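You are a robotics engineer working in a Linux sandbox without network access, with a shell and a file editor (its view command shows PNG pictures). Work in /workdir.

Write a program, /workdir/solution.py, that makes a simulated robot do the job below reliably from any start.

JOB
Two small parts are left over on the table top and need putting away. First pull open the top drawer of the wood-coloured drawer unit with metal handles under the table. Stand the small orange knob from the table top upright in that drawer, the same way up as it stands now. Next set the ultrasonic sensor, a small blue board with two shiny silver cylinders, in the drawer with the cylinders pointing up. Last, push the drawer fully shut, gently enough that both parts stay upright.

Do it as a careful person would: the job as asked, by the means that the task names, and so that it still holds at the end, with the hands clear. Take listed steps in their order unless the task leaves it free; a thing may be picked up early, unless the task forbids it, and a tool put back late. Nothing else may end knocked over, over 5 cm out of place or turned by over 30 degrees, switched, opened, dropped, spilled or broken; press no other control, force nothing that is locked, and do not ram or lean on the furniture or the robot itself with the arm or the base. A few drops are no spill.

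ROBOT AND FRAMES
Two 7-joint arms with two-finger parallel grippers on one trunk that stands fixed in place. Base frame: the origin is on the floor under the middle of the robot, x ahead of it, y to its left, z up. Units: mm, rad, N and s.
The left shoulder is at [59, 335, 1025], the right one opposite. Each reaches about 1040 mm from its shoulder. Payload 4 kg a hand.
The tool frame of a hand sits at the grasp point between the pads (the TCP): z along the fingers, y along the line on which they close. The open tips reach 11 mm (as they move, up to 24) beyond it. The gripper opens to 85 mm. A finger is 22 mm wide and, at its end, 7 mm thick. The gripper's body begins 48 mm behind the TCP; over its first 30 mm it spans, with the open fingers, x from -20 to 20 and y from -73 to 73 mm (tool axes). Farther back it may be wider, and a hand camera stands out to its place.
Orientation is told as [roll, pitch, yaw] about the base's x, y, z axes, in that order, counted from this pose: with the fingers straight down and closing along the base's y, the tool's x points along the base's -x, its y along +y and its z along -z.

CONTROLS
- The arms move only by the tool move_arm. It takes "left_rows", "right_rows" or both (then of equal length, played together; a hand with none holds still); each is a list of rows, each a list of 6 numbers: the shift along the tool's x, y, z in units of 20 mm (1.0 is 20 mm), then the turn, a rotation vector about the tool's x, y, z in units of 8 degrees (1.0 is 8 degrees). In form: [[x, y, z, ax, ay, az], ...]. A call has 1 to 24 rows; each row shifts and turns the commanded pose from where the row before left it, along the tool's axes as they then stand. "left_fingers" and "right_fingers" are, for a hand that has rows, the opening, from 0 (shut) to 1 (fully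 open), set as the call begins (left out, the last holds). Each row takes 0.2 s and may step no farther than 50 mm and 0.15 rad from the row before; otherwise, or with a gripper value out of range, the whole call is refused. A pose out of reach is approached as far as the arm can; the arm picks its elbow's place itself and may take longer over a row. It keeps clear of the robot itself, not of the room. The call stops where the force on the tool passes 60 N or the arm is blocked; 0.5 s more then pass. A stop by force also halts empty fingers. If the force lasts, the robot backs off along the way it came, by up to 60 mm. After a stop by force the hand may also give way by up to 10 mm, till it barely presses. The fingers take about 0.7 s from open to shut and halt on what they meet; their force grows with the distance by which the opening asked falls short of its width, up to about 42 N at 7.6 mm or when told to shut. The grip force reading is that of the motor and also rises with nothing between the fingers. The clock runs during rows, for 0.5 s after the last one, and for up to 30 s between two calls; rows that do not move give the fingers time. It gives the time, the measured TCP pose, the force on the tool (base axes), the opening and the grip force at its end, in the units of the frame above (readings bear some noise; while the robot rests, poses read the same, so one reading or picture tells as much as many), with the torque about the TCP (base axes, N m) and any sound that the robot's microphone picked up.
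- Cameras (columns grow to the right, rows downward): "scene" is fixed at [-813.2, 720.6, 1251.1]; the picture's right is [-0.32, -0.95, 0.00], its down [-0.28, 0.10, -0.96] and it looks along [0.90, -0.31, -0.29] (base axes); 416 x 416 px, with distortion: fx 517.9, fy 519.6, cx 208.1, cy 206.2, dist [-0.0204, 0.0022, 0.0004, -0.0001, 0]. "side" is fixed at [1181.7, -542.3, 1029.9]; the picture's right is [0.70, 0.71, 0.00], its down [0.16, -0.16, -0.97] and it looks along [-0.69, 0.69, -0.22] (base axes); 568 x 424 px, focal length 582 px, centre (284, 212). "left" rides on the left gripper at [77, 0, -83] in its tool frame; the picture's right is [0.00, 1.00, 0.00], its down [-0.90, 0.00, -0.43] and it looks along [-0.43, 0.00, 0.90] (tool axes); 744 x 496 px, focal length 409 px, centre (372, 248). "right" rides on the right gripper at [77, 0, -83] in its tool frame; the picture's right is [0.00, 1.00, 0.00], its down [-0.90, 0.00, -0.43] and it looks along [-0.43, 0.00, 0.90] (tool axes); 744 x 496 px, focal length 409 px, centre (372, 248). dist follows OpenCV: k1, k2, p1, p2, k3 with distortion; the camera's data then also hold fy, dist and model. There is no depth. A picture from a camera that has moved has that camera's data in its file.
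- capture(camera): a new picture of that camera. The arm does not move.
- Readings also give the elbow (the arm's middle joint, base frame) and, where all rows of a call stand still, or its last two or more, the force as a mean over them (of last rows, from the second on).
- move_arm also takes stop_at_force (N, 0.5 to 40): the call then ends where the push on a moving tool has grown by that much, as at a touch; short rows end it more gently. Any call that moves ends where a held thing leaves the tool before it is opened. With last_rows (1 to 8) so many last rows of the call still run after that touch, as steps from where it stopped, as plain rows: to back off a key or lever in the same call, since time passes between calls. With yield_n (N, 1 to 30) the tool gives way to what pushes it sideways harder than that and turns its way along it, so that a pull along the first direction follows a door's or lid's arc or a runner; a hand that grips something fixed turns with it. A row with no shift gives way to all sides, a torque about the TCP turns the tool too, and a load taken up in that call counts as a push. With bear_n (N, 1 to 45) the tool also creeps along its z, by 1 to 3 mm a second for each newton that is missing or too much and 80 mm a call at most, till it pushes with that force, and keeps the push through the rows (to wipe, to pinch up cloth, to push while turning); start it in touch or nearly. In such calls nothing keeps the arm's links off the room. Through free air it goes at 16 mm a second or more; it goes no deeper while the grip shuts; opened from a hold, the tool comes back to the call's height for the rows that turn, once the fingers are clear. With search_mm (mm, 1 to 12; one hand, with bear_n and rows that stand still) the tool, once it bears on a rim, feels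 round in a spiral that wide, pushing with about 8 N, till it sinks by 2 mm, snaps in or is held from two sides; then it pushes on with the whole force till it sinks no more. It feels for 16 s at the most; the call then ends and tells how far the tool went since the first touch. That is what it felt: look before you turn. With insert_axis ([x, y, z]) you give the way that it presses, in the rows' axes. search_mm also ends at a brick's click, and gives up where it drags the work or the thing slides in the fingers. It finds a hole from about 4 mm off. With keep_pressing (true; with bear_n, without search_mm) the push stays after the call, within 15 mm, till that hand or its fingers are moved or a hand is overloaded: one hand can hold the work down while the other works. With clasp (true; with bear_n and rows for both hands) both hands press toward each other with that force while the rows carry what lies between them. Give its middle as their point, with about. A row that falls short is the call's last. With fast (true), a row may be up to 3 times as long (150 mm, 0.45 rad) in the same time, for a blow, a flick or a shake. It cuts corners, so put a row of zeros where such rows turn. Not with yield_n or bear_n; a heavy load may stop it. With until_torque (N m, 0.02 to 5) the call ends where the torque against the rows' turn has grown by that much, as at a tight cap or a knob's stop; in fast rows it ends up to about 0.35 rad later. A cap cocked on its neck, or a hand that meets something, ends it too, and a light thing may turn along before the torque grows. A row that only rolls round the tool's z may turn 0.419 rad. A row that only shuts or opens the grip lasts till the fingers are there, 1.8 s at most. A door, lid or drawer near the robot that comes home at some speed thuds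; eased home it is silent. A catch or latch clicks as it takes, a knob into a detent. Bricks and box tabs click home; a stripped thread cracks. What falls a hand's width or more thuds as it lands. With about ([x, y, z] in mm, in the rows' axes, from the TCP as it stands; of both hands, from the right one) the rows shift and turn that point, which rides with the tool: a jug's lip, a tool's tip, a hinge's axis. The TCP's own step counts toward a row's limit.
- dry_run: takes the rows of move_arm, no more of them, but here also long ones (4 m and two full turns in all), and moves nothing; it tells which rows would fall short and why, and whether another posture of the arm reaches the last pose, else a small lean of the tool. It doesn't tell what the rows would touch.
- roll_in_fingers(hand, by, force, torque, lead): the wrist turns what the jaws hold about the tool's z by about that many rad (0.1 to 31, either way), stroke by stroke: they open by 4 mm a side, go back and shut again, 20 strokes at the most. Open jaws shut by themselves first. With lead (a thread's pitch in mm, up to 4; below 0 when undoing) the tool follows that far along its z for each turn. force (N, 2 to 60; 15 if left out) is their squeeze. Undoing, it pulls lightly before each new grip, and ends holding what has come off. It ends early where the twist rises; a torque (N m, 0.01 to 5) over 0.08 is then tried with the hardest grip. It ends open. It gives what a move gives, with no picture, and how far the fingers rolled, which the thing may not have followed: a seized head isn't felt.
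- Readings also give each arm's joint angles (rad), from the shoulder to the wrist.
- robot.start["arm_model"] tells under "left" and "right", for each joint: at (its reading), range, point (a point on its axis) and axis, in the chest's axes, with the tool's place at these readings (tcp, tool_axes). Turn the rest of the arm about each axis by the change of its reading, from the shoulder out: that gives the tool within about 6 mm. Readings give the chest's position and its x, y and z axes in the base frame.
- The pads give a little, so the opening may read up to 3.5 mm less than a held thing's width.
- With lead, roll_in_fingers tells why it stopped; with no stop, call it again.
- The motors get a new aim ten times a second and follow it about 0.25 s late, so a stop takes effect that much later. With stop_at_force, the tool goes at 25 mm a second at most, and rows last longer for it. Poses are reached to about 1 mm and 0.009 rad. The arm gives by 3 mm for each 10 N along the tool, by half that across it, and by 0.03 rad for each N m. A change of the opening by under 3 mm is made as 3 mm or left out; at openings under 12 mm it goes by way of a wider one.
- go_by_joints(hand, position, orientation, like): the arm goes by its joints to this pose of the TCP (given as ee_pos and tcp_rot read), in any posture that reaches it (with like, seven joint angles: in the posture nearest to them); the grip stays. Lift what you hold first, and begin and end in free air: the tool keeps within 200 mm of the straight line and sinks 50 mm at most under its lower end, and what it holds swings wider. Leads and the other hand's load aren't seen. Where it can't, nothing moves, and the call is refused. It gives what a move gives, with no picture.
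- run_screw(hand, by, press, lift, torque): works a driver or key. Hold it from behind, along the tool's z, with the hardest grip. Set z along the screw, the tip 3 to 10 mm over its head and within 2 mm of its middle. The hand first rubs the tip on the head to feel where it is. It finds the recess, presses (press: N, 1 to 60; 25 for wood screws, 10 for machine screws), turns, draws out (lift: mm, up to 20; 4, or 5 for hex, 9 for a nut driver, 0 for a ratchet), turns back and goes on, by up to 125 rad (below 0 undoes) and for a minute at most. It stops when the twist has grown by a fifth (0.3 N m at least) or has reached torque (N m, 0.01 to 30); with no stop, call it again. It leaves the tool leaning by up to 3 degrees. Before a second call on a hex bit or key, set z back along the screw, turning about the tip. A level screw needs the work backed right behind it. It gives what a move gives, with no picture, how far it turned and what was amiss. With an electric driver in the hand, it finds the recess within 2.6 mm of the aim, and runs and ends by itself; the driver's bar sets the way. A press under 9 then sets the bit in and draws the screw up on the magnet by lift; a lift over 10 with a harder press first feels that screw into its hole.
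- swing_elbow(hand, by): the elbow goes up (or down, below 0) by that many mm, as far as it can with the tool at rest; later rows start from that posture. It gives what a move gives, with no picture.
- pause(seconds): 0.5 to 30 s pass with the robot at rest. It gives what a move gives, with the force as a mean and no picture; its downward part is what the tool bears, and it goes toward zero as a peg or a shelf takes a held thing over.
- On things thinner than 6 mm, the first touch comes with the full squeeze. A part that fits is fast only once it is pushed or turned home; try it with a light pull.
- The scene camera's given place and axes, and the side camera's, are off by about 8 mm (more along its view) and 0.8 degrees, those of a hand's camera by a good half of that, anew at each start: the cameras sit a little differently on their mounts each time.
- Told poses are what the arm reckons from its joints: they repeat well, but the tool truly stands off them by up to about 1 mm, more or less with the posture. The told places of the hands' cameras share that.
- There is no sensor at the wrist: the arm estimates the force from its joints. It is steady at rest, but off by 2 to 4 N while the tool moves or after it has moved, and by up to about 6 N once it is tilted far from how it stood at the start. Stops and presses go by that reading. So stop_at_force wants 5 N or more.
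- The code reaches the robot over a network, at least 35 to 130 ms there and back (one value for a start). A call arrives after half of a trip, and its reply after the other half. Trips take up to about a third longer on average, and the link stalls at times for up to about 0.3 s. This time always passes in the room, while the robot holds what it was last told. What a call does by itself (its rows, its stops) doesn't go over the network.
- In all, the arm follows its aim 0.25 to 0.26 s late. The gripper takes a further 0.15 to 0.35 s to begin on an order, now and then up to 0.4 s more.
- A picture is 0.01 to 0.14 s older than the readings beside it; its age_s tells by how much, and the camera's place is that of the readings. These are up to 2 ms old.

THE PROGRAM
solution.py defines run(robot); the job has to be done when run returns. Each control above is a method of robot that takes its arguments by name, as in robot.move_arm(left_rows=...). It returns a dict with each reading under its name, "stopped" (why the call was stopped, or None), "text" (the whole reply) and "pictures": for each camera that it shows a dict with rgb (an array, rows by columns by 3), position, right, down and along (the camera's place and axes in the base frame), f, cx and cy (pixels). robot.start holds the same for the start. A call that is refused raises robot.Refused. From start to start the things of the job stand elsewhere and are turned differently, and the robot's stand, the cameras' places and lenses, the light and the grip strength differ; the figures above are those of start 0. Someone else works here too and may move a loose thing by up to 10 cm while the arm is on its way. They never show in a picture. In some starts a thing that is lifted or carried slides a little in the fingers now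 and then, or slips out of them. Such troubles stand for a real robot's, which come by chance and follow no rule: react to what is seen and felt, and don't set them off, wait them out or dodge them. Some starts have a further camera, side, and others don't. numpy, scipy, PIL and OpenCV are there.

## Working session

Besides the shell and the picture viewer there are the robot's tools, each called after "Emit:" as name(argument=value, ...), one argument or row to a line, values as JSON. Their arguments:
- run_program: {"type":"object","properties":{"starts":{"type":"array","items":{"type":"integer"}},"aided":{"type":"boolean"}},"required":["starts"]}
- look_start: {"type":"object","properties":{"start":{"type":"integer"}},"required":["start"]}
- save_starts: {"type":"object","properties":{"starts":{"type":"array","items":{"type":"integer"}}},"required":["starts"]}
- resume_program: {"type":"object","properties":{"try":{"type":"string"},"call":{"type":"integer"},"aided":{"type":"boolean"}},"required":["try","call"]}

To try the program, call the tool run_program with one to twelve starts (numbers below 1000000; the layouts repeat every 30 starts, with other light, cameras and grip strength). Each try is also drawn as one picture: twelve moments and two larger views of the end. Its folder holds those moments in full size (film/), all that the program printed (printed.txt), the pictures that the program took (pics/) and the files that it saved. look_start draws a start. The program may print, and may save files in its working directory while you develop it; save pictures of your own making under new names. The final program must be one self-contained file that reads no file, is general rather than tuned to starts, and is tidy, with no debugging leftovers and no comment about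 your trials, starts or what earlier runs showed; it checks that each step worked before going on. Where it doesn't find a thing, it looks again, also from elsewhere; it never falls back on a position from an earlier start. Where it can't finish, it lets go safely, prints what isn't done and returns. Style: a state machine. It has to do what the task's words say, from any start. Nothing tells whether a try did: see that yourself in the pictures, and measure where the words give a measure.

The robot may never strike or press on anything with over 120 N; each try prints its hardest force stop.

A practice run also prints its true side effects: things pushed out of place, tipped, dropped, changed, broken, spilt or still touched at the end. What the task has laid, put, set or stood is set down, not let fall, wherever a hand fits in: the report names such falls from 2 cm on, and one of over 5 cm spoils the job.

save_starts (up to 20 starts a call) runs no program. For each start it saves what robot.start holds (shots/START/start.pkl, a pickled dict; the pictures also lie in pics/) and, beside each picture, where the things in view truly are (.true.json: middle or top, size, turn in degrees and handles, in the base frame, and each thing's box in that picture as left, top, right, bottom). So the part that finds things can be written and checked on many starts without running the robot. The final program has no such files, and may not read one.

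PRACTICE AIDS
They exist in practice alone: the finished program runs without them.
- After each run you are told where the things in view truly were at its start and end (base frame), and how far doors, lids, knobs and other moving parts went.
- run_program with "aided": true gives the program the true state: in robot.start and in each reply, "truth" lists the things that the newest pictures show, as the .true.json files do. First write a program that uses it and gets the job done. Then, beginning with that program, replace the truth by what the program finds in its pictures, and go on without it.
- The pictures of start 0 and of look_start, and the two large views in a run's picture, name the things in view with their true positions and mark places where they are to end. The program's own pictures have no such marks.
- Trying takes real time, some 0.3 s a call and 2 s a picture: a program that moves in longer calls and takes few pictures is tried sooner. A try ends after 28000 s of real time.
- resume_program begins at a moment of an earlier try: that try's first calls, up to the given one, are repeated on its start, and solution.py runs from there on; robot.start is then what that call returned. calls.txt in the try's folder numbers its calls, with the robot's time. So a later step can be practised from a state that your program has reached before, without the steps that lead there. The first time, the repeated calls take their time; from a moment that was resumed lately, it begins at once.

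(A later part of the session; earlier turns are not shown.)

Emit:
run_program(
  starts=[216,223,224,226,227,229,231,215,218,225,228,241],
)

```text
start 216: the program ran to its end; ended at 293 s after 116 calls; force stops 0; side effects: none; picture: runs/031_start216/film.png
truly, at the start (base frame, mm): top pedestal drawer middle [1003.0, -170.0, 503.0], slid to 0.0 (shut 0.0, open 455.0); spare knob middle [860.0, -103.0, 767.0], turned 125.0 degrees; ultrasonic sensor middle [861.0, -212.0, 768.0], turned 124.0 degrees; sponge middle [760.0, -460.0, 776.0]; pliers middle [818.0, -318.0, 768.0], turned -20.0 degrees
truly, at the end (base frame, mm): top pedestal drawer middle [1003.0, -170.0, 503.0], slid to 0.0 (shut 0.0, open 455.0); spare knob middle [955.0, -121.0, 498.0], turned 130.0 degrees; ultrasonic sensor middle [952.0, -224.0, 498.0], turned -148.0 degrees
truly, parts that move: top pedestal drawer slides from 0 (shut) to 455 (open) mm: 0 at the start, 0 to 339.7 on the way, 0 at the end; test key slides from 0 (shut) to 3 (open) mm: -0 at the start, -0 to -0 on the way, -0 at the end; sprung contact slides from 0 (shut) to 3 (open) mm: 0 at the start, 0 to 0 on the way, 0 at the end; servo dial turns from -120 (shut) to 120 (open) degrees: -120 at the start, -120 to -120 on the way, -120 at the end; kitchen scale tare button slides from 0 (shut) to 2 (open) mm: -0 at the start, -0 to -0 on the way, -0 at the end; solder wire turns from 0 (shut) to 70 (open) degrees: 0 at the start, 0 to 0 on the way, 0 at the end; solder wire turns from 0 (shut) to 70 (open) degrees: 0 at the start, 0 to 0 on the way, 0 at the end; middle pedestal drawer slides from 0 (shut) to 455 (open) mm: 0 at the start, 0 to 0 on the way, 0 at the end
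approach_part: the sensor is not seen where it was
The job is done.

start 223: the program ran to its end; ended at 275 s after 110 calls; force stops 0; side effects: none; picture: runs/031_start223/film.png
truly, at the start (base frame, mm): top pedestal drawer middle [1053.0, -170.0, 503.0], slid to 0.0 (shut 0.0, open 455.0); spare knob middle [805.0, -206.0, 767.0], turned 54.0 degrees; ultrasonic sensor middle [860.0, -138.0, 768.0], turned 120.0 degrees; sponge middle [810.0, -460.0, 776.0]; pliers middle [868.0, -317.0, 768.0], turned -20.0 degrees
truly, at the end (base frame, mm): top pedestal drawer middle [1053.0, -170.0, 503.0], slid to -0.0 (shut 0.0, open 455.0); spare knob middle [1008.0, -122.0, 498.0], turned 63.0 degrees; ultrasonic sensor middle [1008.0, -217.0, 498.0], turned 137.0 degrees
truly, parts that move: top pedestal drawer slides from 0 (shut) to 455 (open) mm: 0 at the start, 0 to 340.7 on the way, -0 at the end; test key slides from 0 (shut) to 3 (open) mm: -0 at the start, -0 to -0 on the way, -0 at the end; sprung contact slides from 0 (shut) to 3 (open) mm: 0 at the start, 0 to 0 on the way, 0 at the end; kitchen scale tare button slides from 0 (shut) to 2 (open) mm: -0 at the start, -0 to -0 on the way, -0 at the end; solder wire turns from 0 (shut) to 70 (open) degrees: 0 at the start, 0 to 0 on the way, 0 at the end; solder wire turns from 0 (shut) to 70 (open) degrees: 0 at the start, 0 to 0 on the way, 0 at the end; middle pedestal drawer slides from 0 (shut) to 455 (open) mm: 0 at the start, 0 to 0 on the way, 0 at the end; bottom pedestal drawer slides from 0 (shut) to 455 (open) mm: 0 at the start, 0 to 0 on the way, 0 at the end
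The job is done.

start 224: the program ran to its end; ended at 525 s after 194 calls; force stops 0; side effects: none; picture: runs/031_start224/film.png
truly, at the start (base frame, mm): top pedestal drawer middle [1003.0, -170.0, 503.0], slid to 0.0 (shut 0.0, open 455.0); spare knob middle [752.0, -170.0, 767.0], turned -57.0 degrees; ultrasonic sensor middle [897.0, -76.0, 768.0], turned 87.0 degrees; sponge middle [760.0, -460.0, 776.0]; pliers middle [818.0, -318.0, 768.0], turned -20.0 degrees; kitchen scale tare button middle [854.0, -505.0, 779.0], slid to -0.0 (shut 0.0, open 2.0)
truly, at the end (base frame, mm): top pedestal drawer middle [1003.0, -170.0, 503.0], slid to -0.0 (shut 0.0, open 455.0); spare knob middle [956.0, -222.0, 498.0], turned -94.0 degrees; ultrasonic sensor middle [948.0, -123.0, 498.0], turned -166.0 degrees
truly, parts that move: top pedestal drawer slides from 0 (shut) to 455 (open) mm: 0 at the start, 0 to 338.8 on the way, -0 at the end; kitchen scale tare button slides from 0 (shut) to 2 (open) mm: -0 at the start, -0 to -0 on the way, -0 at the end; test key slides from 0 (shut) to 3 (open) mm: -0 at the start, -0 to -0 on the way, -0 at the end; sprung contact slides from 0 (shut) to 3 (open) mm: 0 at the start, 0 to 0 on the way, 0 at the end; servo dial turns from -120 (shut) to 120 (open) degrees: -120 at the start, -120 to -120 on the way, -120 at the end; solder wire turns from 0 (shut) to 70 (open) degrees: 0 at the start, 0 to 0 on the way, 0 at the end; solder wire turns from 0 (shut) to 70 (open) degrees: 0 at the start, 0 to 0 on the way, 0 at the end; middle pedestal drawer slides from 0 (shut) to 455 (open) mm: 0 at the start, 0 to 0 on the way, 0 at the end
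carry_part: stopped (right hand): the held thing left the tool; the commanded pose is now the measured one
carry_part: stopped (left hand): the held thing left the tool; the commanded pose is now the measured one
The job is done.

start 226: the program ran to its end; ended at 295 s after 120 calls; force stops 0; side effects: none; picture: runs/031_start226/film.png
truly, at the start (base frame, mm): top pedestal drawer middle [1053.0, -170.0, 503.0], slid to 0.0 (shut 0.0, open 455.0); spare knob middle [834.0, 127.0, 767.0], turned 162.0 degrees; ultrasonic sensor middle [886.0, -209.0, 768.0], turned 107.0 degrees
truly, at the end (base frame, mm): top pedestal drawer middle [1053.0, -170.0, 503.0], slid to 0.1 (shut 0.0, open 455.0); spare knob middle [1008.0, -119.0, 498.0], turned 140.0 degrees; ultrasonic sensor middle [1004.0, -222.0, 498.0], turned -149.0 degrees
truly, parts that move: top pedestal drawer slides from 0 (shut) to 455 (open) mm: 0 at the start, 0 to 338.4 on the way, 0.1 at the end; test key slides from 0 (shut) to 3 (open) mm: -0 at the start, -0 to -0 on the way, -0 at the end; sprung contact slides from 0 (shut) to 3 (open) mm: 0 at the start, 0 to 0 on the way, 0 at the end; servo dial turns from -120 (shut) to 120 (open) degrees: -120 at the start, -120 to -120 on the way, -120 at the end; kitchen scale tare button slides from 0 (shut) to 2 (open) mm: -0 at the start, -0 to -0 on the way, -0 at the end; solder wire turns from 0 (shut) to 70 (open) degrees: 0 at the start, 0 to 0 on the way, 0 at the end; solder wire turns from 0 (shut) to 70 (open) degrees: 0 at the start, 0 to 0 on the way, 0 at the end; middle pedestal drawer slides from 0 (shut) to 455 (open) mm: 0 at the start, 0 to 0 on the way, 0 at the end
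approach_part: the sensor is not seen where it was
The job is done.

start 227: the program ran to its end; ended at 300 s after 121 calls; force stops 0; side effects: none; picture: runs/031_start227/film.png
truly, at the start (base frame, mm): top pedestal drawer middle [1053.0, -170.0, 503.0], slid to 0.0 (shut 0.0, open 455.0); spare knob middle [885.0, 182.0, 767.0], turned -96.0 degrees; ultrasonic sensor middle [861.0, -224.0, 768.0], turned -85.0 degrees
truly, at the end (base frame, mm): top pedestal drawer middle [1053.0, -170.0, 503.0], slid to 0.0 (shut 0.0, open 455.0); spare knob middle [1010.0, -122.0, 498.0], turned -120.0 degrees; ultrasonic sensor middle [1025.0, -220.0, 498.0], turned 9.0 degrees
truly, parts that move: top pedestal drawer slides from 0 (shut) to 455 (open) mm: 0 at the start, 0 to 337.7 on the way, 0 at the end; test key slides from 0 (shut) to 3 (open) mm: -0 at the start, -0 to -0 on the way, -0 at the end; sprung contact slides from 0 (shut) to 3 (open) mm: 0 at the start, 0 to 0 on the way, 0 at the end; ribbon end turns from 0 (shut) to 75 (open) degrees: -0 at the start, -0 to -0 on the way, -0 at the end; ribbon end turns from 0 (shut) to 75 (open) degrees: -0 at the start, -0 to -0 on the way, -0 at the end; servo dial turns from -120 (shut) to 120 (open) degrees: -120 at the start, -120 to -120 on the way, -120 at the end; speed dial turns from -120 (shut) to 120 (open) degrees: -120 at the start, -120 to -120 on the way, -120 at the end; kitchen scale tare button slides from 0 (shut) to 2 (open) mm: -0 at the start, -0 to -0 on the way, -0 at the end
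carry_part: stopped (left hand): the held thing left the tool; the commanded pose is now the measured one
The job is done.

start 229: the program ran to its end; ended at 290 s after 110 calls; force stops 0; side effects: none; picture: runs/031_start229/film.png
truly, at the start (base frame, mm): top pedestal drawer middle [1003.0, -120.0, 503.0], slid to 0.0 (shut 0.0, open 455.0); spare knob middle [737.0, -123.0, 767.0], turned -107.0 degrees; ultrasonic sensor middle [843.0, -99.0, 768.0], turned 85.0 degrees; sponge middle [760.0, -410.0, 776.0]; pliers middle [818.0, -268.0, 768.0], turned -20.0 degrees; kitchen scale tare button middle [854.0, -455.0, 779.0], slid to -0.0 (shut 0.0, open 2.0)
truly, at the end (base frame, mm): top pedestal drawer middle [1003.0, -120.0, 503.0], slid to 0.1 (shut 0.0, open 455.0); spare knob middle [943.0, -171.0, 498.0], turned -116.0 degrees; ultrasonic sensor middle [955.0, -68.0, 498.0], turned 144.0 degrees
truly, parts that move: top pedestal drawer slides from 0 (shut) to 455 (open) mm: 0 at the start, 0 to 337.9 on the way, 0.1 at the end; kitchen scale tare button slides from 0 (shut) to 2 (open) mm: -0 at the start, -0 to -0 on the way, -0 at the end; test key slides from 0 (shut) to 3 (open) mm: -0 at the start, -0 to -0 on the way, -0 at the end; sprung contact slides from 0 (shut) to 3 (open) mm: 0 at the start, 0 to 0 on the way, 0 at the end; servo dial turns from -120 (shut) to 120 (open) degrees: -120 at the start, -120 to -120 on the way, -120 at the end; solder wire turns from 0 (shut) to 70 (open) degrees: 0 at the start, 0 to 0 on the way, 0 at the end; solder wire turns from 0 (shut) to 70 (open) degrees: 0 at the start, 0 to 0 on the way, 0 at the end; middle pedestal drawer slides from 0 (shut) to 455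 (open) mm: 0 at the start, 0 to 0 on the way, 0 at the end
The job is done.

start 231: the program ran to its end; ended at 291 s after 112 calls; force stops 0; side effects: none; picture: runs/031_start231/film.png
truly, at the start (base frame, mm): top pedestal drawer middle [1003.0, 30.0, 503.0], slid to 0.0 (shut 0.0, open 455.0); spare knob middle [811.0, 75.0, 767.0], turned 107.0 degrees; ultrasonic sensor middle [890.0, 12.0, 768.0], turned -66.0 degrees; sponge middle [760.0, -260.0, 776.0]; pliers middle [818.0, -118.0, 768.0], turned -20.0 degrees; kitchen scale tare button middle [854.0, -305.0, 779.0], slid to -0.0 (shut 0.0, open 2.0)
truly, at the end (base frame, mm): top pedestal drawer middle [1003.0, 30.0, 503.0], slid to 0.0 (shut 0.0, open 455.0); spare knob middle [956.0, -18.0, 498.0], turned 94.0 degrees; ultrasonic sensor middle [961.0, 79.0, 498.0], turned -23.0 degrees
truly, parts that move: top pedestal drawer slides from 0 (shut) to 455 (open) mm: 0 at the start, 0 to 338.9 on the way, 0 at the end; kitchen scale tare button slides from 0 (shut) to 2 (open) mm: -0 at the start, -0 to -0 on the way, -0 at the end; test key slides from 0 (shut) to 3 (open) mm: -0 at the start, -0 to -0 on the way, -0 at the end; run key slides from 0 (shut) to 3 (open) mm: -0 at the start, -0 to -0 on the way, -0 at the end; solder wire turns from 0 (shut) to 70 (open) degrees: 0 at the start, 0 to 0 on the way, 0 at the end; middle pedestal drawer slides from 0 (shut) to 455 (open) mm: 0 at the start, 0 to 0 on the way, 0 at the end; fume fan switch turns from 11 (shut) to -11 (open) degrees: 11 at the start, 11 to 11 on the way, 11 at the end; fan rotor turns from 0 (shut) to 360 (open) degrees: 0 at the start, 0 to 0 on the way, 0 at the end
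The job is done.

start 215: the program ran to its end; ended at 254 s after 93 calls; force stops 0; side effects: none; picture: runs/031_start215/film.png
truly, at the start (base frame, mm): top pedestal drawer middle [903.0, -70.0, 503.0], slid to 0.0 (shut 0.0, open 455.0); spare knob middle [817.0, 77.0, 767.0], turned -175.0 degrees; ultrasonic sensor middle [674.0, -36.0, 768.0], turned 46.0 degrees; sponge middle [660.0, -360.0, 776.0]; pliers middle [718.0, -218.0, 768.0], turned -20.0 degrees; kitchen scale tare button middle [754.0, -405.0, 779.0], slid to -0.0 (shut 0.0, open 2.0); kitchen scale middle [840.0, -350.0, 769.0], turned -90.0 degrees; wire offcut middle [888.0, 218.0, 775.0], turned -104.0 degrees
truly, at the end (base frame, mm): top pedestal drawer middle [903.0, -70.0, 503.0], slid to 0.0 (shut 0.0, open 455.0); spare knob middle [808.0, -16.0, 498.0], turned 127.0 degrees; ultrasonic sensor middle [829.0, -114.0, 498.0], turned 42.0 degrees
truly, parts that move: top pedestal drawer slides from 0 (shut) to 455 (open) mm: 0 at the start, 0 to 282.4 on the way, 0 at the end; kitchen scale tare button slides from 0 (shut) to 2 (open) mm: -0 at the start, -0 to -0 on the way, -0 at the end; test key slides from 0 (shut) to 3 (open) mm: -0 at the start, -0 to -0 on the way, -0 at the end; run key slides from 0 (shut) to 3 (open) mm: -0 at the start, -0 to -0 on the way, -0 at the end; speed dial turns from -120 (shut) to 120 (open) degrees: -120 at the start, -120 to -120 on the way, -120 at the end; servo dial turns from -120 (shut) to 120 (open) degrees: -120 at the start, -120 to -120 on the way, -120 at the end; solder wire turns from 0 (shut) to 70 (open) degrees: 0 at the start, 0 to 0 on the way, 0 at the end; solder wire turns from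 0 (shut) to 70 (open) degrees: 0 at the start, 0 to 0 on the way, 0 at the end
The job is done.

start 218: the program ran to its end; ended at 257 s after 94 calls; force stops 0; side effects: none; picture: runs/031_start218/film.png
truly, at the start (base frame, mm): top pedestal drawer middle [953.0, -220.0, 503.0], slid to 0.0 (shut 0.0, open 455.0); spare knob middle [742.0, 90.0, 767.0], turned -8.0 degrees; ultrasonic sensor middle [660.0, 5.0, 768.0], turned -71.0 degrees; pliers middle [768.0, -368.0, 768.0], turned -20.0 degrees; sponge middle [710.0, -510.0, 776.0]
truly, at the end (base frame, mm): top pedestal drawer middle [953.0, -220.0, 503.0], slid to 0.1 (shut 0.0, open 455.0); spare knob middle [890.0, -267.0, 498.0], turned -39.0 degrees; ultrasonic sensor middle [901.0, -170.0, 498.0], turned -166.0 degrees; sponge middle [710.0, -510.0, 776.0]
truly, parts that move: top pedestal drawer slides from 0 (shut) to 455 (open) mm: 0 at the start, 0 to 339.6 on the way, 0.1 at the end; test key slides from 0 (shut) to 3 (open) mm: -0 at the start, -0 to -0 on the way, -0 at the end; sprung contact slides from 0 (shut) to 3 (open) mm: 0 at the start, 0 to 0 on the way, 0 at the end; kitchen scale tare button slides from 0 (shut) to 2 (open) mm: -0 at the start, -0 to -0 on the way, -0 at the end; solder wire turns from 0 (shut) to 70 (open) degrees: 0 at the start, 0 to 0 on the way, 0 at the end; solder wire turns from 0 (shut) to 70 (open) degrees: 0 at the start, 0 to 0 on the way, 0 at the end; middle pedestal drawer slides from 0 (shut) to 455 (open) mm: 0 at the start, 0 to 0 on the way, 0 at the end; speed dial turns from -120 (shut) to 120 (open) degrees: -120 at the start, -120 to -120 on the way, -120 at the end
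The job is done.

start 225: the program ran to its end; ended at 223 s after 83 calls; force stops 0; side effects: none; picture: runs/031_start225/film.png
truly, at the start (base frame, mm): top pedestal drawer middle [953.0, -220.0, 503.0], slid to 0.0 (shut 0.0, open 455.0); spare knob middle [747.0, -201.0, 767.0], turned -10.0 degrees; ultrasonic sensor middle [644.0, -315.0, 768.0], turned 12.0 degrees; sponge middle [710.0, -510.0, 776.0]; kitchen scale tare button middle [804.0, -555.0, 779.0], slid to -0.0 (shut 0.0, open 2.0); pliers middle [768.0, -368.0, 768.0], turned -20.0 degrees
truly, at the end (base frame, mm): top pedestal drawer middle [953.0, -220.0, 503.0], slid to -0.0 (shut 0.0, open 455.0); spare knob middle [907.0, -173.0, 498.0], turned -3.0 degrees; ultrasonic sensor middle [908.0, -271.0, 498.0], turned 25.0 degrees; sponge middle [710.0, -510.0, 776.0]
truly, parts that move: top pedestal drawer slides from 0 (shut) to 455 (open) mm: 0 at the start, 0 to 338 on the way, -0 at the end; kitchen scale tare button slides from 0 (shut) to 2 (open) mm: -0 at the start, -0 to -0 on the way, -0 at the end; sprung contact slides from 0 (shut) to 3 (open) mm: 0 at the start, 0 to 0 on the way, 0 at the end; test key slides from 0 (shut) to 3 (open) mm: -0 at the start, -0 to -0 on the way, -0 at the end; solder wire turns from 0 (shut) to 70 (open) degrees: 0 at the start, 0 to 0 on the way, 0 at the end; solder wire turns from 0 (shut) to 70 (open) degrees: 0 at the start, 0 to 0 on the way, 0 at the end; middle pedestal drawer slides from 0 (shut) to 455 (open) mm: 0 at the start, 0 to 0 on the way, 0 at the end; fume fan switch turns from 11 (shut) to -11 (open) degrees: 11 at the start, 11 to 11 on the way, 11 at the end
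The job is done.

start 228: the program ran to its end; ended at 291 s after 112 calls; force stops 0; side effects: none; picture: runs/031_start228/film.png
truly, at the start (base frame, mm): top pedestal drawer middle [953.0, -220.0, 503.0], slid to 0.0 (shut 0.0, open 455.0); spare knob middle [808.0, -151.0, 767.0], turned 177.0 degrees; ultrasonic sensor middle [657.0, -148.0, 768.0], turned -142.0 degrees; sponge middle [710.0, -510.0, 776.0]; pliers middle [768.0, -368.0, 768.0], turned -20.0 degrees
truly, at the end (base frame, mm): top pedestal drawer middle [953.0, -220.0, 503.0], slid to 0.0 (shut 0.0, open 455.0); spare knob middle [890.0, -267.0, 498.0], turned 179.0 degrees; ultrasonic sensor middle [963.0, -317.0, 498.0], turned 141.0 degrees; sponge middle [710.0, -510.0, 776.0]
truly, parts that move: top pedestal drawer slides from 0 (shut) to 455 (open) mm: 0 at the start, 0 to 340.1 on the way, 0 at the end; test key slides from 0 (shut) to 3 (open) mm: -0 at the start, -0 to -0 on the way, -0 at the end; sprung contact slides from 0 (shut) to 3 (open) mm: 0 at the start, 0 to 0 on the way, 0 at the end; ribbon span turns from 0 (shut) to 75 (open) degrees: 0.7 at the start, 0.7 to 0.7 on the way, 0.7 at the end; kitchen scale tare button slides from 0 (shut) to 2 (open) mm: -0 at the start, -0 to -0 on the way, -0 at the end; solder wire turns from 0 (shut) to 70 (open) degrees: 0 at the start, 0 to 0 on the way, 0 at the end; solder wire turns from 0 (shut) to 70 (open) degrees: 0 at the start, 0 to 0 on the way, 0 at the end; middle pedestal drawer slides from 0 (shut) to 455 (open) mm: 0 at the start, 0 to 0 on the way, 0 at the end
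set_part_down: stopped in row 8 (right hand): the held thing left the tool; the commanded pose is now the meas
The job is done.

start 241: the program ran to its end; ended at 234 s after 88 calls; force stops 0; side effects: none; picture: runs/031_start241/film.png
truly, at the start (base frame, mm): top pedestal drawer middle [953.0, -220.0, 503.0], slid to 0.0 (shut 0.0, open 455.0); spare knob middle [841.0, -63.0, 767.0], turned 163.0 degrees; ultrasonic sensor middle [760.0, -144.0, 768.0], turned -99.0 degrees; pliers middle [768.0, -368.0, 768.0], turned -20.0 degrees; sponge middle [710.0, -510.0, 776.0]
truly, at the end (base frame, mm): top pedestal drawer middle [953.0, -220.0, 503.0], slid to -0.0 (shut 0.0, open 455.0); spare knob middle [906.0, -172.0, 498.0], turned 161.0 degrees; ultrasonic sensor middle [902.0, -275.0, 498.0], turned -154.0 degrees; sponge middle [710.0, -510.0, 776.0]
truly, parts that move: top pedestal drawer slides from 0 (shut) to 455 (open) mm: 0 at the start, 0 to 338 on the way, -0 at the end; test key slides from 0 (shut) to 3 (open) mm: -0 at the start, -0 to -0 on the way, -0 at the end; sprung contact slides from 0 (shut) to 3 (open) mm: 0 at the start, 0 to 0 on the way, 0 at the end; ribbon span turns from 0 (shut) to 75 (open) degrees: 0.7 at the start, 0.7 to 0.7 on the way, 0.7 at the end; ribbon span turns from 0 (shut) to 75 (open) degrees: 0.7 at the start, 0.7 to 0.7 on the way, 0.7 at the end; solder wire turns from 0 (shut) to 70 (open) degrees: 0 at the start, 0 to 0 on the way, 0 at the end; middle pedestal drawer slides from 0 (shut) to 455 (open) mm: 0 at the start, 0 to 0 on the way, 0 at the end; fume fan switch turns from 11 (shut) to -11 (open) degrees: 11 at the start, 11 to 11 on the way, 11 at the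 end
The job is done.
```

```bash
cd /workdir/runs && for s in 224 227 228; do echo == $s; grep -E "STATE|!!|spot" 031_start$s/log.txt | cut -c1-150 | sed -n '5,200p'; done
```

```text
== 224
STATE find_part 
   spot knob [782. 198. 761.] None
   spot knob [782. 198. 761.] None
   spot knob [782. 198. 761.] None
   spot knob [ 781. -202.  760.] ([752.7, -170.6, 760.4], 0.68, 0, 'upright', 0)
   spot knob [ 781. -202.  760.] ([752.7, -171.1, 760.4], 0.69, 0, 'upright', 0)
   spot knob [ 781. -202.  760.] ([752.7, -171.6, 760.4], 0.71, 0, 'upright', 0)
   spot knob [ 753. -172.  760.] ([752.2, -171.1, 760.4], 0.69, 0, 'upright', 0)
STATE plan_part 
STATE approach_part ('right', [752.0, -171.0, 760.0], 13, 25, 20, 'gap', 31, '')
   spot knob [ 752. -171.  760.] ([752.7, -170.6, 760.4], 0.57, 0, 'upright', 0)
   spot knob [ 753. -171.  760.] ([752.2, -170.6, 760.4], 0.64, 0, 'upright', 0)
STATE take_part 
STATE carry_part 
!! carry_part: stopped (right hand): the held thing left the tool; the commanded pose is now the measured one
STATE recover 
STATE find_part 
   spot knob [ 681. -154.  760.] ([715.6, -158.1, 760.4], 0.67, 0, 'upright', 0)
STATE plan_part 
STATE approach_part ('left', [716.0, -158.0, 760.0], -37, 25, 20, 'gap', 31, '')
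   spot knob [ 716. -158.  760.] ([713.1, -157.1, 760.4], 0.63, 0, 'upright', 0)
   spot knob [ 713. -157.  760.] ([713.1, -156.6, 760.4], 0.62, 0, 'upright', 0)
STATE take_part 
STATE carry_part 
!! carry_part: stopped (left hand): the held thing left the tool; the commanded pose is now the measured one
STATE recover 
STATE find_part 
   spot knob [ 582. -171.  491.] None
   spot knob [ 533. -261.  491.] ([509.6, -125.0, 491.0], 0.46, 0, 'down', 180)
   spot knob [ 510. -125.  491.] ([511.6, -133.0, 491.0], 0.58, 0, 'down', 180)
STATE plan_part 
STATE approach_part ('right', [512.0, -133.0, 491.0], 164, 20, 20, 'gap', 6, '')
STATE take_part 
STATE carry_part 
STATE set_part_down ('right', [602.0, -121.0, 491.0], 61, 20, 20, 'gap', 30, '')
STATE find_part 
   spot knob [ 602. -121.  491.] ([601.4, -121.9, 491.0], 0.6, 0, 'down', 180)
STATE plan_part 
STATE approach_part ('right', [601.0, -122.0, 491.0], -99, -35, 20, 'gap', 31, '')
STATE take_part 
STATE carry_part 
STATE set_part_down ('right', [633.0, -221.0, 491.0], 31, 35, 20, 'gap', 31, '')
STATE find_part 
   spot knob [ 633. -221.  491.] ([630.6, -214.8, 491.0], 0.54, 30, 'side', 90)
STATE plan_part 
STATE approach_part ('right', [631.0, -215.0, 491.0], 30, 30, 20, 'gap', 31, '')
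STATE take_part 
STATE carry_part 
STATE set_part_down ('right', [573.0, -171.0, 491.0], -83, 30, 20, 'gap', 22, '')
STATE find_part 
   spot knob [ 573. -171.  491.] ([575.5, -167.9, 491.0], 0.5, 280, 'side', 90)
STATE plan_part 
STATE approach_part ('right', [576.0, -168.0, 491.0], 460, 35, 20, 'gap', 19, '')
STATE take_part 
STATE carry_part 
STATE set_part_down ('right', [618.0, -221.0, 491.0], 111, -35, 20, 'gap', 31, '')
STATE find_part 
   spot knob [ 618. -221.  491.] ([618.1, -223.3, 491.0], 0.69, 0, 'upright', 0)
STATE plan_part 
STATE check_parts 
   spot knob [ 618. -223.  491.] ([618.1, -222.8, 491.0], 0.69, 0, 'upright', 0)
STATE find_part 
   spot sensor [782. 198. 761.] ([896.6, -81.8, 760.4], 0.72, -93, 'upright', 0)
   spot sensor [782. 198. 761.] None
   spot sensor [782. 198. 761.] None
   spot sensor [ 781. -202.  760.] ([897.7, -80.8, 760.4], 0.74, -93, 'upright', 0)
   spot sensor [ 781. -202.  760.] None
   spot sensor [ 781. -202.  760.] ([898.2, -80.6, 760.4], 0.68, 86, 'upright', 0)
   spot sensor [898. -81. 760.] ([897.7, -81.1, 760.4], 0.85, 87, 'upright', 0)
STATE plan_part 
STATE approach_part ('right', [898.0, -81.0, 760.0], -3, 35, 18, 'gap', 31, '')
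   spot sensor [898. -81. 760.] ([897.7, -80.3, 760.4], 0.82, -93, 'upright', 0)
   spot sensor [898. -80. 760.] ([897.2, -80.6, 760.4], 0.85, 87, 'upright', 0)
STATE take_part 
STATE carry_part 
STATE set_part_down ('right', [811.0, -171.0, 760.0], 52, 35, 18, 'gap', 31, '')
STATE find_part 
   spot sensor [ 811. -171.  760.] ([809.8, -172.8, 760.4], 0.87, 144, 'upright', 0)
STATE plan_part 
STATE approach_part ('right', [810.0, -173.0, 760.0], 324, 25, 43, 'gap', 31, '')
   spot sensor [ 810. -173.  760.] ([809.8, -172.5, 760.4], 0.85, -35, 'upright', 0)
   spot sensor [ 810. -173.  760.] ([809.5, -172.3, 760.4], 0.79, -36, 'upright', 0)
STATE take_part 
STATE carry_part 
STATE set_part_down ('right', [617.0, -121.0, 491.0], 21, 25, 43, 'gap', 31, '')
STATE check_parts 
   spot knob [ 618. -223.  491.] ([618.6, -223.8, 491.0], 0.6, 0, 'upright', 0)
   spot sensor [ 617. -121.  491.] ([614.2, -122.6, 491.0], 0.88, -166, 'upright', 0)
STATE shut_drawer (np.float64(340.6748103878598), array([ 763.2, -170.6,  517. ]))
STATE check_drawer 
STATE finish 
!! The job is done.
== 227
STATE find_part 
   spot knob [839. 176. 760.] ([885.3, 181.8, 759.4], 0.62, 0, 'upright', 0)
   spot knob [839. 176. 760.] ([885.3, 182.8, 759.4], 0.66, 0, 'upright', 0)
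   spot knob [839. 176. 760.] ([885.3, 181.8, 759.4], 0.66, 0, 'upright', 0)
   spot knob [ 827. -223.  759.] None
   spot knob [ 827. -223.  759.] None
   spot knob [ 827. -223.  759.] None
   spot knob [885. 182. 759.] ([884.8, 182.3, 759.4], 0.59, 0, 'upright', 0)
STATE plan_part 
STATE approach_part ('left', [885.0, 182.0, 759.0], -10, 25, 20, 'gap', 31, '')
   spot knob [885. 182. 759.] ([884.8, 182.3, 759.4], 0.54, 0, 'upright', 0)
   spot knob [885. 182. 759.] ([885.3, 181.8, 759.4], 0.67, 0, 'upright', 0)
STATE take_part 
STATE carry_part 
!! carry_part: stopped (left hand): the held thing left the tool; the commanded pose is now the measured one
STATE recover 
STATE find_part 
   spot knob [785.  -2. 759.] ([809.4, 22.2, 759.4], 0.66, 0, 'upright', 0)
STATE plan_part 
STATE approach_part ('left', [809.0, 22.0, 759.0], -22, 25, 20, 'gap', 31, '')
   spot knob [809.  22. 759.] ([809.4, 22.2, 759.4], 0.53, 0, 'upright', 0)
   spot knob [809.  22. 759.] ([809.4, 21.2, 759.4], 0.68, 0, 'upright', 0)
STATE take_part 
STATE carry_part 
STATE set_part_down ('left', [671.0, -121.0, 485.0], -36, 25, 20, 'gap', 31, '')
STATE check_parts 
   spot knob [ 671. -121.  485.] ([672.2, -122.1, 484.7], 0.58, 0, 'upright', 0)
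STATE find_part 
   spot sensor [839. 176. 760.] None
   spot sensor [839. 176. 760.] None
   spot sensor [839. 176. 760.] None
   spot sensor [ 827. -223.  759.] None
   spot sensor [ 827. -223.  759.] ([859.8, -220.2, 759.4], 0.82, -86, 'upright', 0)
   spot sensor [ 827. -223.  759.] ([859.3, -219.2, 759.4], 0.82, -86, 'upright', 0)
   spot sensor [ 860. -220.  759.] ([860.6, -220.2, 759.4], 0.87, -86, 'upright', 0)
STATE plan_part 
STATE approach_part ('right', [861.0, -220.0, 759.0], 4, 25, 18, 'gap', 31, '')
   spot sensor [ 861. -220.  759.] ([860.3, -220.2, 759.4], 0.82, -86, 'upright', 0)
   spot sensor [ 860. -220.  759.] ([861.6, -220.5, 759.4], 0.77, 96, 'upright', 0)
STATE take_part 
STATE carry_part 
STATE set_part_down ('right', [821.0, -111.0, 759.0], 56, 25, 18, 'gap', 31, '')
STATE find_part 
   spot sensor [ 821. -111.  759.] ([819.6, -114.5, 759.4], 0.82, -36, 'upright', 0)
STATE plan_part 
STATE approach_part ('right', [820.0, -115.0, 759.0], -36, 30, 43, 'gap', 31, '')
   spot sensor [ 820. -115.  759.] ([818.1, -115.0, 759.4], 0.84, -36, 'upright', 0)
   spot sensor [ 818. -115.  759.] ([819.4, -115.8, 759.4], 0.75, 145, 'upright', 0)
STATE take_part 
STATE carry_part 
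STATE set_part_down ('right', [686.0, -221.0, 485.0], 10, 30, 43, 'gap', 31, '')
STATE check_parts 
   spot knob [ 672. -122.  485.] ([672.7, -121.1, 484.7], 0.67, 0, 'upright', 0)
   spot sensor [ 686. -221.  485.] ([683.3, -221.1, 484.7], 0.69, -172, 'upright', 0)
STATE shut_drawer (np.float64(340.7702081117364), array([ 816.4, -170.8,  510.7]))
STATE check_drawer 
STATE finish 
!! The job is done.
== 228
STATE find_part 
   spot knob [723. 201. 761.] None
   spot knob [723. 201. 761.] None
   spot knob [723. 201. 761.] None
   spot knob [ 724. -199.  761.] ([807.6, -150.9, 760.7], 0.54, 0, 'upright', 0)
   spot knob [ 724. -199.  761.] ([807.1, -151.4, 760.7], 0.61, 0, 'upright', 0)
   spot knob [ 724. -199.  761.] ([807.1, -151.4, 760.7], 0.66, 0, 'upright', 0)
   spot knob [ 807. -151.  761.] ([806.6, -151.4, 760.7], 0.62, 0, 'upright', 0)
STATE plan_part 
STATE approach_part ('right', [807.0, -151.0, 761.0], 13, 25, 20, 'gap', 31, '')
   spot knob [ 807. -151.  761.] ([807.1, -150.9, 760.7], 0.58, 0, 'upright', 0)
   spot knob [ 807. -151.  761.] ([806.1, -150.9, 760.7], 0.63, 0, 'upright', 0)
STATE take_part 
STATE carry_part 
STATE set_part_down ('right', [567.0, -170.0, 489.0], 17, 25, 20, 'gap', 31, '')
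!! set_part_down: stopped in row 8 (right hand): the held thing left the tool; the commanded pose is now the measured one
STATE recover 
STATE find_part 
   spot knob [ 531. -220.  489.] ([560.4, -170.6, 488.8], 0.65, 0, 'upright', 0)
   spot knob [ 560. -171.  489.] ([560.9, -171.1, 488.8], 0.71, 0, 'upright', 0)
STATE plan_part 
STATE approach_part ('left', [561.0, -171.0, 489.0], -45, 25, 20, 'gap', 31, '')
   spot knob [ 561. -171.  489.] ([563.4, -171.6, 488.8], 0.68, 0, 'upright', 0)
   spot knob [ 563. -172.  489.] ([562.4, -171.6, 488.8], 0.7, 0, 'upright', 0)
STATE take_part 
STATE carry_part 
STATE set_part_down ('left', [552.0, -270.0, 489.0], -51, 25, 20, 'gap', 31, '')
STATE check_parts 
   spot knob [ 552. -270.  489.] ([551.5, -267.1, 488.8], 0.63, 0, 'upright', 0)
STATE find_part 
   spot sensor [723. 201. 761.] None
   spot sensor [723. 201. 761.] None
   spot sensor [723. 201. 761.] None
   spot sensor [ 724. -199.  761.] ([658.6, -145.4, 760.7], 0.81, 37, 'upright', 0)
   spot sensor [ 724. -199.  761.] ([659.1, -145.6, 760.7], 0.84, 38, 'upright', 0)
   spot sensor [ 724. -199.  761.] ([658.6, -145.6, 760.7], 0.86, 38, 'upright', 0)
   spot sensor [ 659. -146.  761.] ([658.6, -145.4, 760.7], 0.86, 38, 'upright', 0)
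STATE plan_part 
STATE approach_part ('right', [659.0, -145.0, 761.0], 38, 45, 43, 'gap', 31, '')
   spot sensor [ 659. -145.  761.] ([658.1, -145.4, 760.7], 0.84, 39, 'upright', 0)
   spot sensor [ 658. -145.  761.] ([658.1, -145.1, 760.7], 0.83, 38, 'upright', 0)
STATE take_part 
STATE carry_part 
STATE set_part_down ('right', [627.0, -320.0, 489.0], -39, 45, 43, 'gap', 28, '')
STATE check_parts 
   spot knob [ 551. -267.  489.] ([550.0, -266.6, 488.8], 0.58, 0, 'upright', 0)
   spot sensor [ 627. -320.  489.] ([626.3, -319.1, 488.8], 0.58, -38, 'upright', 0)
STATE shut_drawer (np.float64(340.88270613642703), array([ 713. , -220.6,  514.8]))
STATE check_drawer 
STATE finish 
!! The job is done.
```

View /workdir/runs/031_start224/film.png

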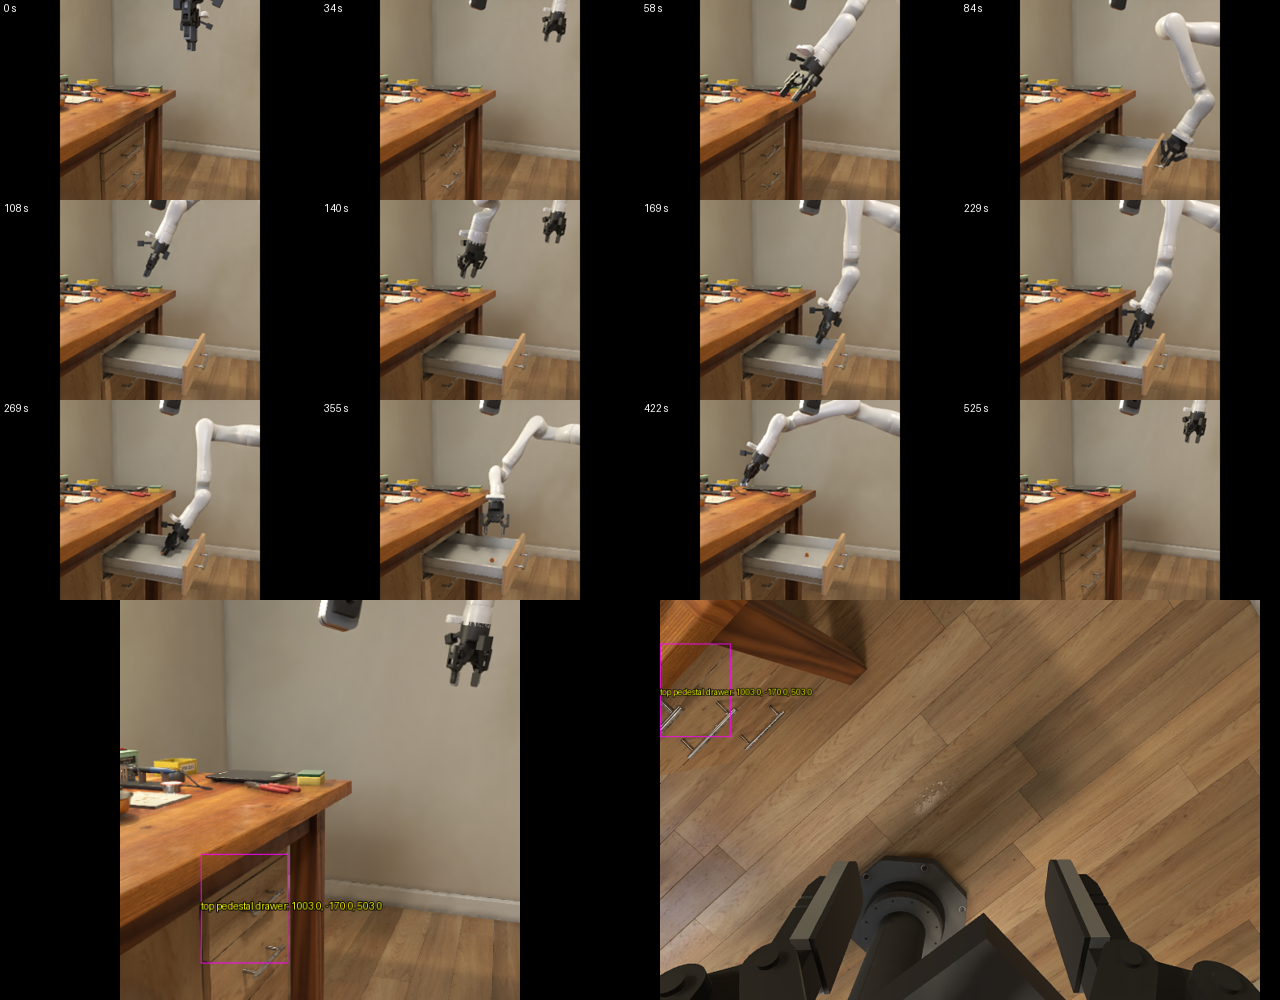

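```bash
cd /workdir/dev && ls ../runs/031_start224 | head -60; ls ../runs/031_start224/pics | tail -8; cat ../runs/031_start224/calls.txt | tail -30
```

```text
c00_measure_table.pkl
c01_measure_table.pkl
c02_measure_table.pkl
c03_measure_table.pkl
c04_measure_table.pkl
c05_measure_table.pkl
c06_find_handle.pkl
c07_find_handle.pkl
c08_find_part.pkl
c09_approach_part.pkl
c10_approach_part.pkl
c11_find_part.pkl
c12_approach_part.pkl
c13_approach_part.pkl
c14_find_part.pkl
c15_find_part.pkl
c16_find_part.pkl
c17_find_part.pkl
c18_find_part.pkl
c19_find_part.pkl
c20_find_part.pkl
c21_check_parts.pkl
c22_find_part.pkl
c23_approach_part.pkl
c24_approach_part.pkl
c25_find_part.pkl
c26_approach_part.pkl
c27_approach_part.pkl
c28_check_parts.pkl
c29_check_drawer.pkl
calls.txt
film
film.png
log.txt
pics
printed.txt
solution.py
199_right.json
199_right.png
201_right.json
201_right.png
214_right.json
214_right.png
229_right.json
229_right.png
165 448.9 s capture
166 453.2 s move_arm
167 454.0 s move_arm
168 455.9 s move_arm
169 457.3 s move_arm
170 461.1 s go_by_joints
171 463.4 s go_by_joints
172 465.6 s go_by_joints
173 467.7 s move_arm
174 470.6 s move_arm
175 472.5 s move_arm
176 474.9 s move_arm
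177 475.0 s capture
178 476.8 s move_arm
179 480.2 s go_by_joints
180 482.7 s go_by_joints
181 486.0 s move_arm
182 487.8 s move_arm
183 493.1 s move_arm
184 495.1 s move_arm
185 498.7 s move_arm
186 502.5 s move_arm
187 504.3 s move_arm
188 505.9 s move_arm
189 510.4 s go_by_joints
190 512.2 s move_arm
191 512.3 s capture
192 517.6 s go_by_joints
193 520.4 s go_by_joints
194 524.5 s go_by_joints
```

```bash
cd /workdir/dev && cat p1a_pics.py p1b_handle.py
```

```text
# ---------------------------------------------------------------- pictures

class Picture:
    """A hand camera's picture. The mount holds that camera's measured shift and turn."""

    def __init__(self, shot, mount, tool_position, tool_frame, opening):
        self.rgb = np.asarray(shot["rgb"], np.float32)
        self.mount = mount
        self.told_position = np.array(shot["position"], float)
        self.told_axes = Rotation.from_matrix(
            np.column_stack([shot["right"], shot["down"], shot["along"]])).as_matrix()
        self.lens = np.array([[shot["f"], 0, shot["cx"] - 0.5], [0, shot["f"], shot["cy"] - 0.5], [0, 0, 1]])
        self.free = np.ones(self.rgb.shape[:2], np.float32)
        inner, tip = opening / 2 - 1.5, tip_reach(opening) + 1.5
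        for side in (-1, 1):
            finger = [(x * half, side * y, z) for x in (-1, 1) for half, y, z in (
                (12, inner, tip), (12, inner + 10, tip), (12, inner, tip - 38))]
            knuckle = [(x * half, side * y, z) for x in (-1, 1) for half, y, z in (
                (13, inner + 2, tip - 20), (16, inner + 16, tip - 20), (21, inner + 40, tip - 48),
                (21, 75, -55), (21, 0, -55))]
            for corners in (finger, knuckle):
                pixels = self.project(tool_position + np.array(corners) @ tool_frame.T)
                cv2.fillConvexPoly(self.free, cv2.convexHull(pixels.astype(np.int32)), 0)

    def pose(self, mount=None):
        mount = self.mount if mount is None else mount
        return (self.told_position + self.told_axes @ mount[:3],
                self.told_axes @ Rotation.from_rotvec(mount[3:]).as_matrix())

    def project(self, points):
        position, axes = self.pose()
        seen = (points - position) @ axes @ self.lens.T
        return np.where(seen[..., 2:] > 5, seen[..., :2] / np.maximum(seen[..., 2:], 5), -1000.0)

    def on_level(self, pixels, height, mount=None):
        """Where the rays through these pixels meet a level plane."""
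        position, axes = self.pose(mount)
        rays = np.column_stack([pixels, np.ones(len(pixels))]) @ np.linalg.inv(self.lens).T @ axes.T
        return position + rays * (height - position[2]) / np.minimum(rays[:, 2:], -1e-3)

    def sample(self, image, points):
        """The image's values at an array of rows of points, and which of the points are in view."""
        pixels = self.project(points).astype(np.float32)
        values = cv2.remap(image, pixels, None, cv2.INTER_LINEAR, borderMode=cv2.BORDER_REPLICATE)
        return values, cv2.remap(self.free, pixels, None, cv2.INTER_LINEAR) > 0.99

    def logs(self, blur):
        return np.log(cv2.GaussianBlur(self.rgb, (0, 0), blur) + 8)

    def warmth(self, blur):
        """High for orange, low for grey and blue, much the same in light and shade."""
        logs = self.logs(blur)
        return logs[..., 0] - logs[..., 2]


def grid(origin, across, down, columns, rows):
    """Points on a plane, at these distances from the origin along two directions."""
    return origin + rows[:, None, None] * down + columns[None, :, None] * across


def level_grid(centre, reach, step):
    steps = np.arange(-reach, reach + step / 2, step)
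    return grid(centre, heading(0), heading(-np.pi / 2), steps, steps)


# ---------------------------------------------------------------- finding the table

def find_edge(pictures, top):
    """The table, from the line where the grey floor gives way to the orange top."""
    points = level_grid(np.array([500.0, 0.0, top]), 1000, 5.0)
    slopes = np.zeros(points.shape[:2] + (2,))
    for picture in pictures:
        warmth, seen = picture.sample(picture.warmth(2.5), points)
        seen = cv2.erode(seen.astype(np.uint8), np.ones((3, 3)))
        down, across = np.gradient(warmth)
        slopes += np.clip(np.stack([across, -down], -1), -0.15, 0.15) * seen[..., None]
    used = slopes.any(-1)
    best = (40.0, None)
    for azimuth in np.radians(np.arange(-75.0, 75.1, 1.0)):
        inward = heading(azimuth)
        bins = np.maximum(points[used] @ inward / 5, 0).astype(int)
        rise = np.convolve(np.bincount(bins, slopes[used] @ inward[:2], 100), np.ones(8), "same") * 5
        rise[:50] = 0
        if rise.max() > best[0]:
            best = (rise.max(), Table(top, inward, 5.0 * rise.argmax()))
    return best[1] and fit_edge(pictures, best[1])


def fit_edge(pictures, table):
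    """Fits the edge finely. From outside, the lower side of the top is what stands out."""
    depths, found = np.arange(-45.0, 45.0), []
    for picture in pictures:
        level = -Table.THICKNESS if table.depth(picture.pose()[0]) < 0 else 0.0
        along = picture.pose()[0] @ table.left + np.arange(-500.0, 500.0, 2.0)
        points = grid(table.point(0, 0, level), table.inward, table.left, depths, along)
        warmth, seen = picture.sample(picture.warmth(1.2), points)
        slope = np.gradient(cv2.GaussianBlur(warmth, (9, 9), 2), axis=1)
        clear = seen[:, 25:-25].all(1) & ((slope * seen).max(1) > 0.025)
        found.append(np.column_stack([along, depths[(slope * seen).argmax(1)]])[clear])
    along, depth = np.vstack(found).T
    if len(along) < 60:
        return None
    offset, skew = least_squares(lambda line: line[0] + line[1] * along - depth,
                                 [np.median(depth), 0.0], loss="cauchy", f_scale=3.0).x
    inward = unit(table.inward - skew * table.left)
    return Table(table.top, inward, table.point(offset, 0) @ inward)


def calibrate(pictures, table, aim):
    """Measures one camera's mount, and returns the table's height, from views of the same grain."""
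    sift, found = cv2.SIFT_create(2500, contrastThreshold=0.015), []
    points = level_grid(aim, 330, 0.9)
    for picture in pictures:
        grey, seen = picture.sample(picture.logs(0.6)[..., 1], points)
        grain = np.clip(128 + 400 * (grey - cv2.GaussianBlur(grey, (0, 0), 12)), 0, 255).astype(np.uint8)
        warmth = picture.sample(picture.warmth(1.5), points)[0]
        seen &= table.depth(points) > 0
        if not seen.any():
            return None
        wood = seen & (warmth > 0.6 * np.median(warmth[seen]))
        keys, marks = sift.detectAndCompute(grain, cv2.erode(wood.astype(np.uint8), np.ones((13, 13))))
        spots = np.array([key.pt for key in keys]).reshape(-1, 2)
        places = points[0, 0] + spots @ [points[0, 1] - points[0, 0], points[1, 0] - points[0, 0]]
        found.append((picture, places, marks))
    pairs = []
    for (a, at_a, marks_a), (b, at_b, marks_b) in combinations(found, 2):
        if min(len(at_a), len(at_b)) < 20:
            continue
        matches = np.array([(m.queryIdx, m.trainIdx) for m, n in cv2.BFMatcher().knnMatch(marks_a, marks_b, 2)
                            if m.distance < 0.85 * n.distance], int).reshape(-1, 2)
        from_a, from_b = at_a[matches[:, 0]], at_b[matches[:, 1]]
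        near = np.linalg.norm(from_a - from_b, axis=1) < 90
        if near.sum() < 12:
            continue
        from_a, from_b = from_a[near], from_b[near]
        flat = cv2.findHomography(from_a[:, :2], from_b[:, :2], cv2.RANSAC, 1.5)[1].ravel() > 0
        if flat.sum() >= 12:
            pairs.append((a, a.project(from_a[flat]), b, b.project(from_b[flat])))
    if len(pairs) < 2:
        return None

    def misfit(x):
        gaps = [(a.on_level(in_a, x[6], x[:6]) - b.on_level(in_b, x[6], x[:6]))[:, :2].ravel()
                * np.sqrt(min(1.0, 25 / len(in_a))) for a, in_a, b, in_b in pairs]
        return np.concatenate(gaps + [x[:3] / 8, x[3:6] / 0.016])

    fit = least_squares(misfit, np.append(np.zeros(6), table.top), loss="soft_l1", f_scale=0.5,
                        x_scale=[1, 1, 1, 0.003, 0.003, 0.003, 1])
    pictures[0].mount[:] = fit.x[:6]
    return fit.x[6]


# ---------------------------------------------------------------- finding the handle

def find_handles(picture, table):
    """The middles of the metal bars under the table, highest first. A bar's length gives its distance."""
    step, camera = 0.002, picture.pose()[0]
    dips, sides = np.arange(0.0, 1.7, step), np.arange(-1.0, 1.0, step)

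    def ray(dip, side):
        return np.stack(np.broadcast_arrays(np.cos(dip), side, -np.sin(dip)), -1) @ table.axes.T

    warmth, seen = picture.sample(picture.warmth(1.0), camera + 300 * ray(dips[:, None], sides))
    without_posts = cv2.morphologyEx(warmth, cv2.MORPH_CLOSE, np.ones((1, 41)))
    grey = cv2.morphologyEx(without_posts, cv2.MORPH_BLACKHAT, np.ones((35, 1))) * seen
    bars = []
    for x, y, width, height, area in cv2.connectedComponentsWithStats((grey > 0.15).astype(np.uint8))[2][1:]:
        around = np.s_[max(y - 2, 0):y + height + 2, max(x - 8, 0):x + width + 8]
        if width < 80 or not 10 < width ** 2 / area < 45 or not seen[around].all():
            continue
        patch = grey[around]
        profile = patch.max(0)
        first = np.argmax(profile > np.median(profile[8:28]) / 2) - 0.5
        last = len(profile) - 0.5 - np.argmax(profile[::-1] > np.median(profile[-28:-8]) / 2)
        weights = np.minimum(patch, np.median(profile) / 2).sum(1)
        distance = Drawer.BAR_LENGTH / ((last - first) * step) + Drawer.BAR_RADIUS
        middle = camera + distance * ray(np.average(dips[around[0]], weights=weights),
                                         sides[around[1]][0] + (first + last) / 2 * step)
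        if table.depth(middle) < 200 and 100 < middle[2] < table.top - Table.FRAME:
            bars.append(middle)
    return sorted((bar for bar in bars if not table.hides(camera, bar)), key=lambda bar: -bar[2])
```

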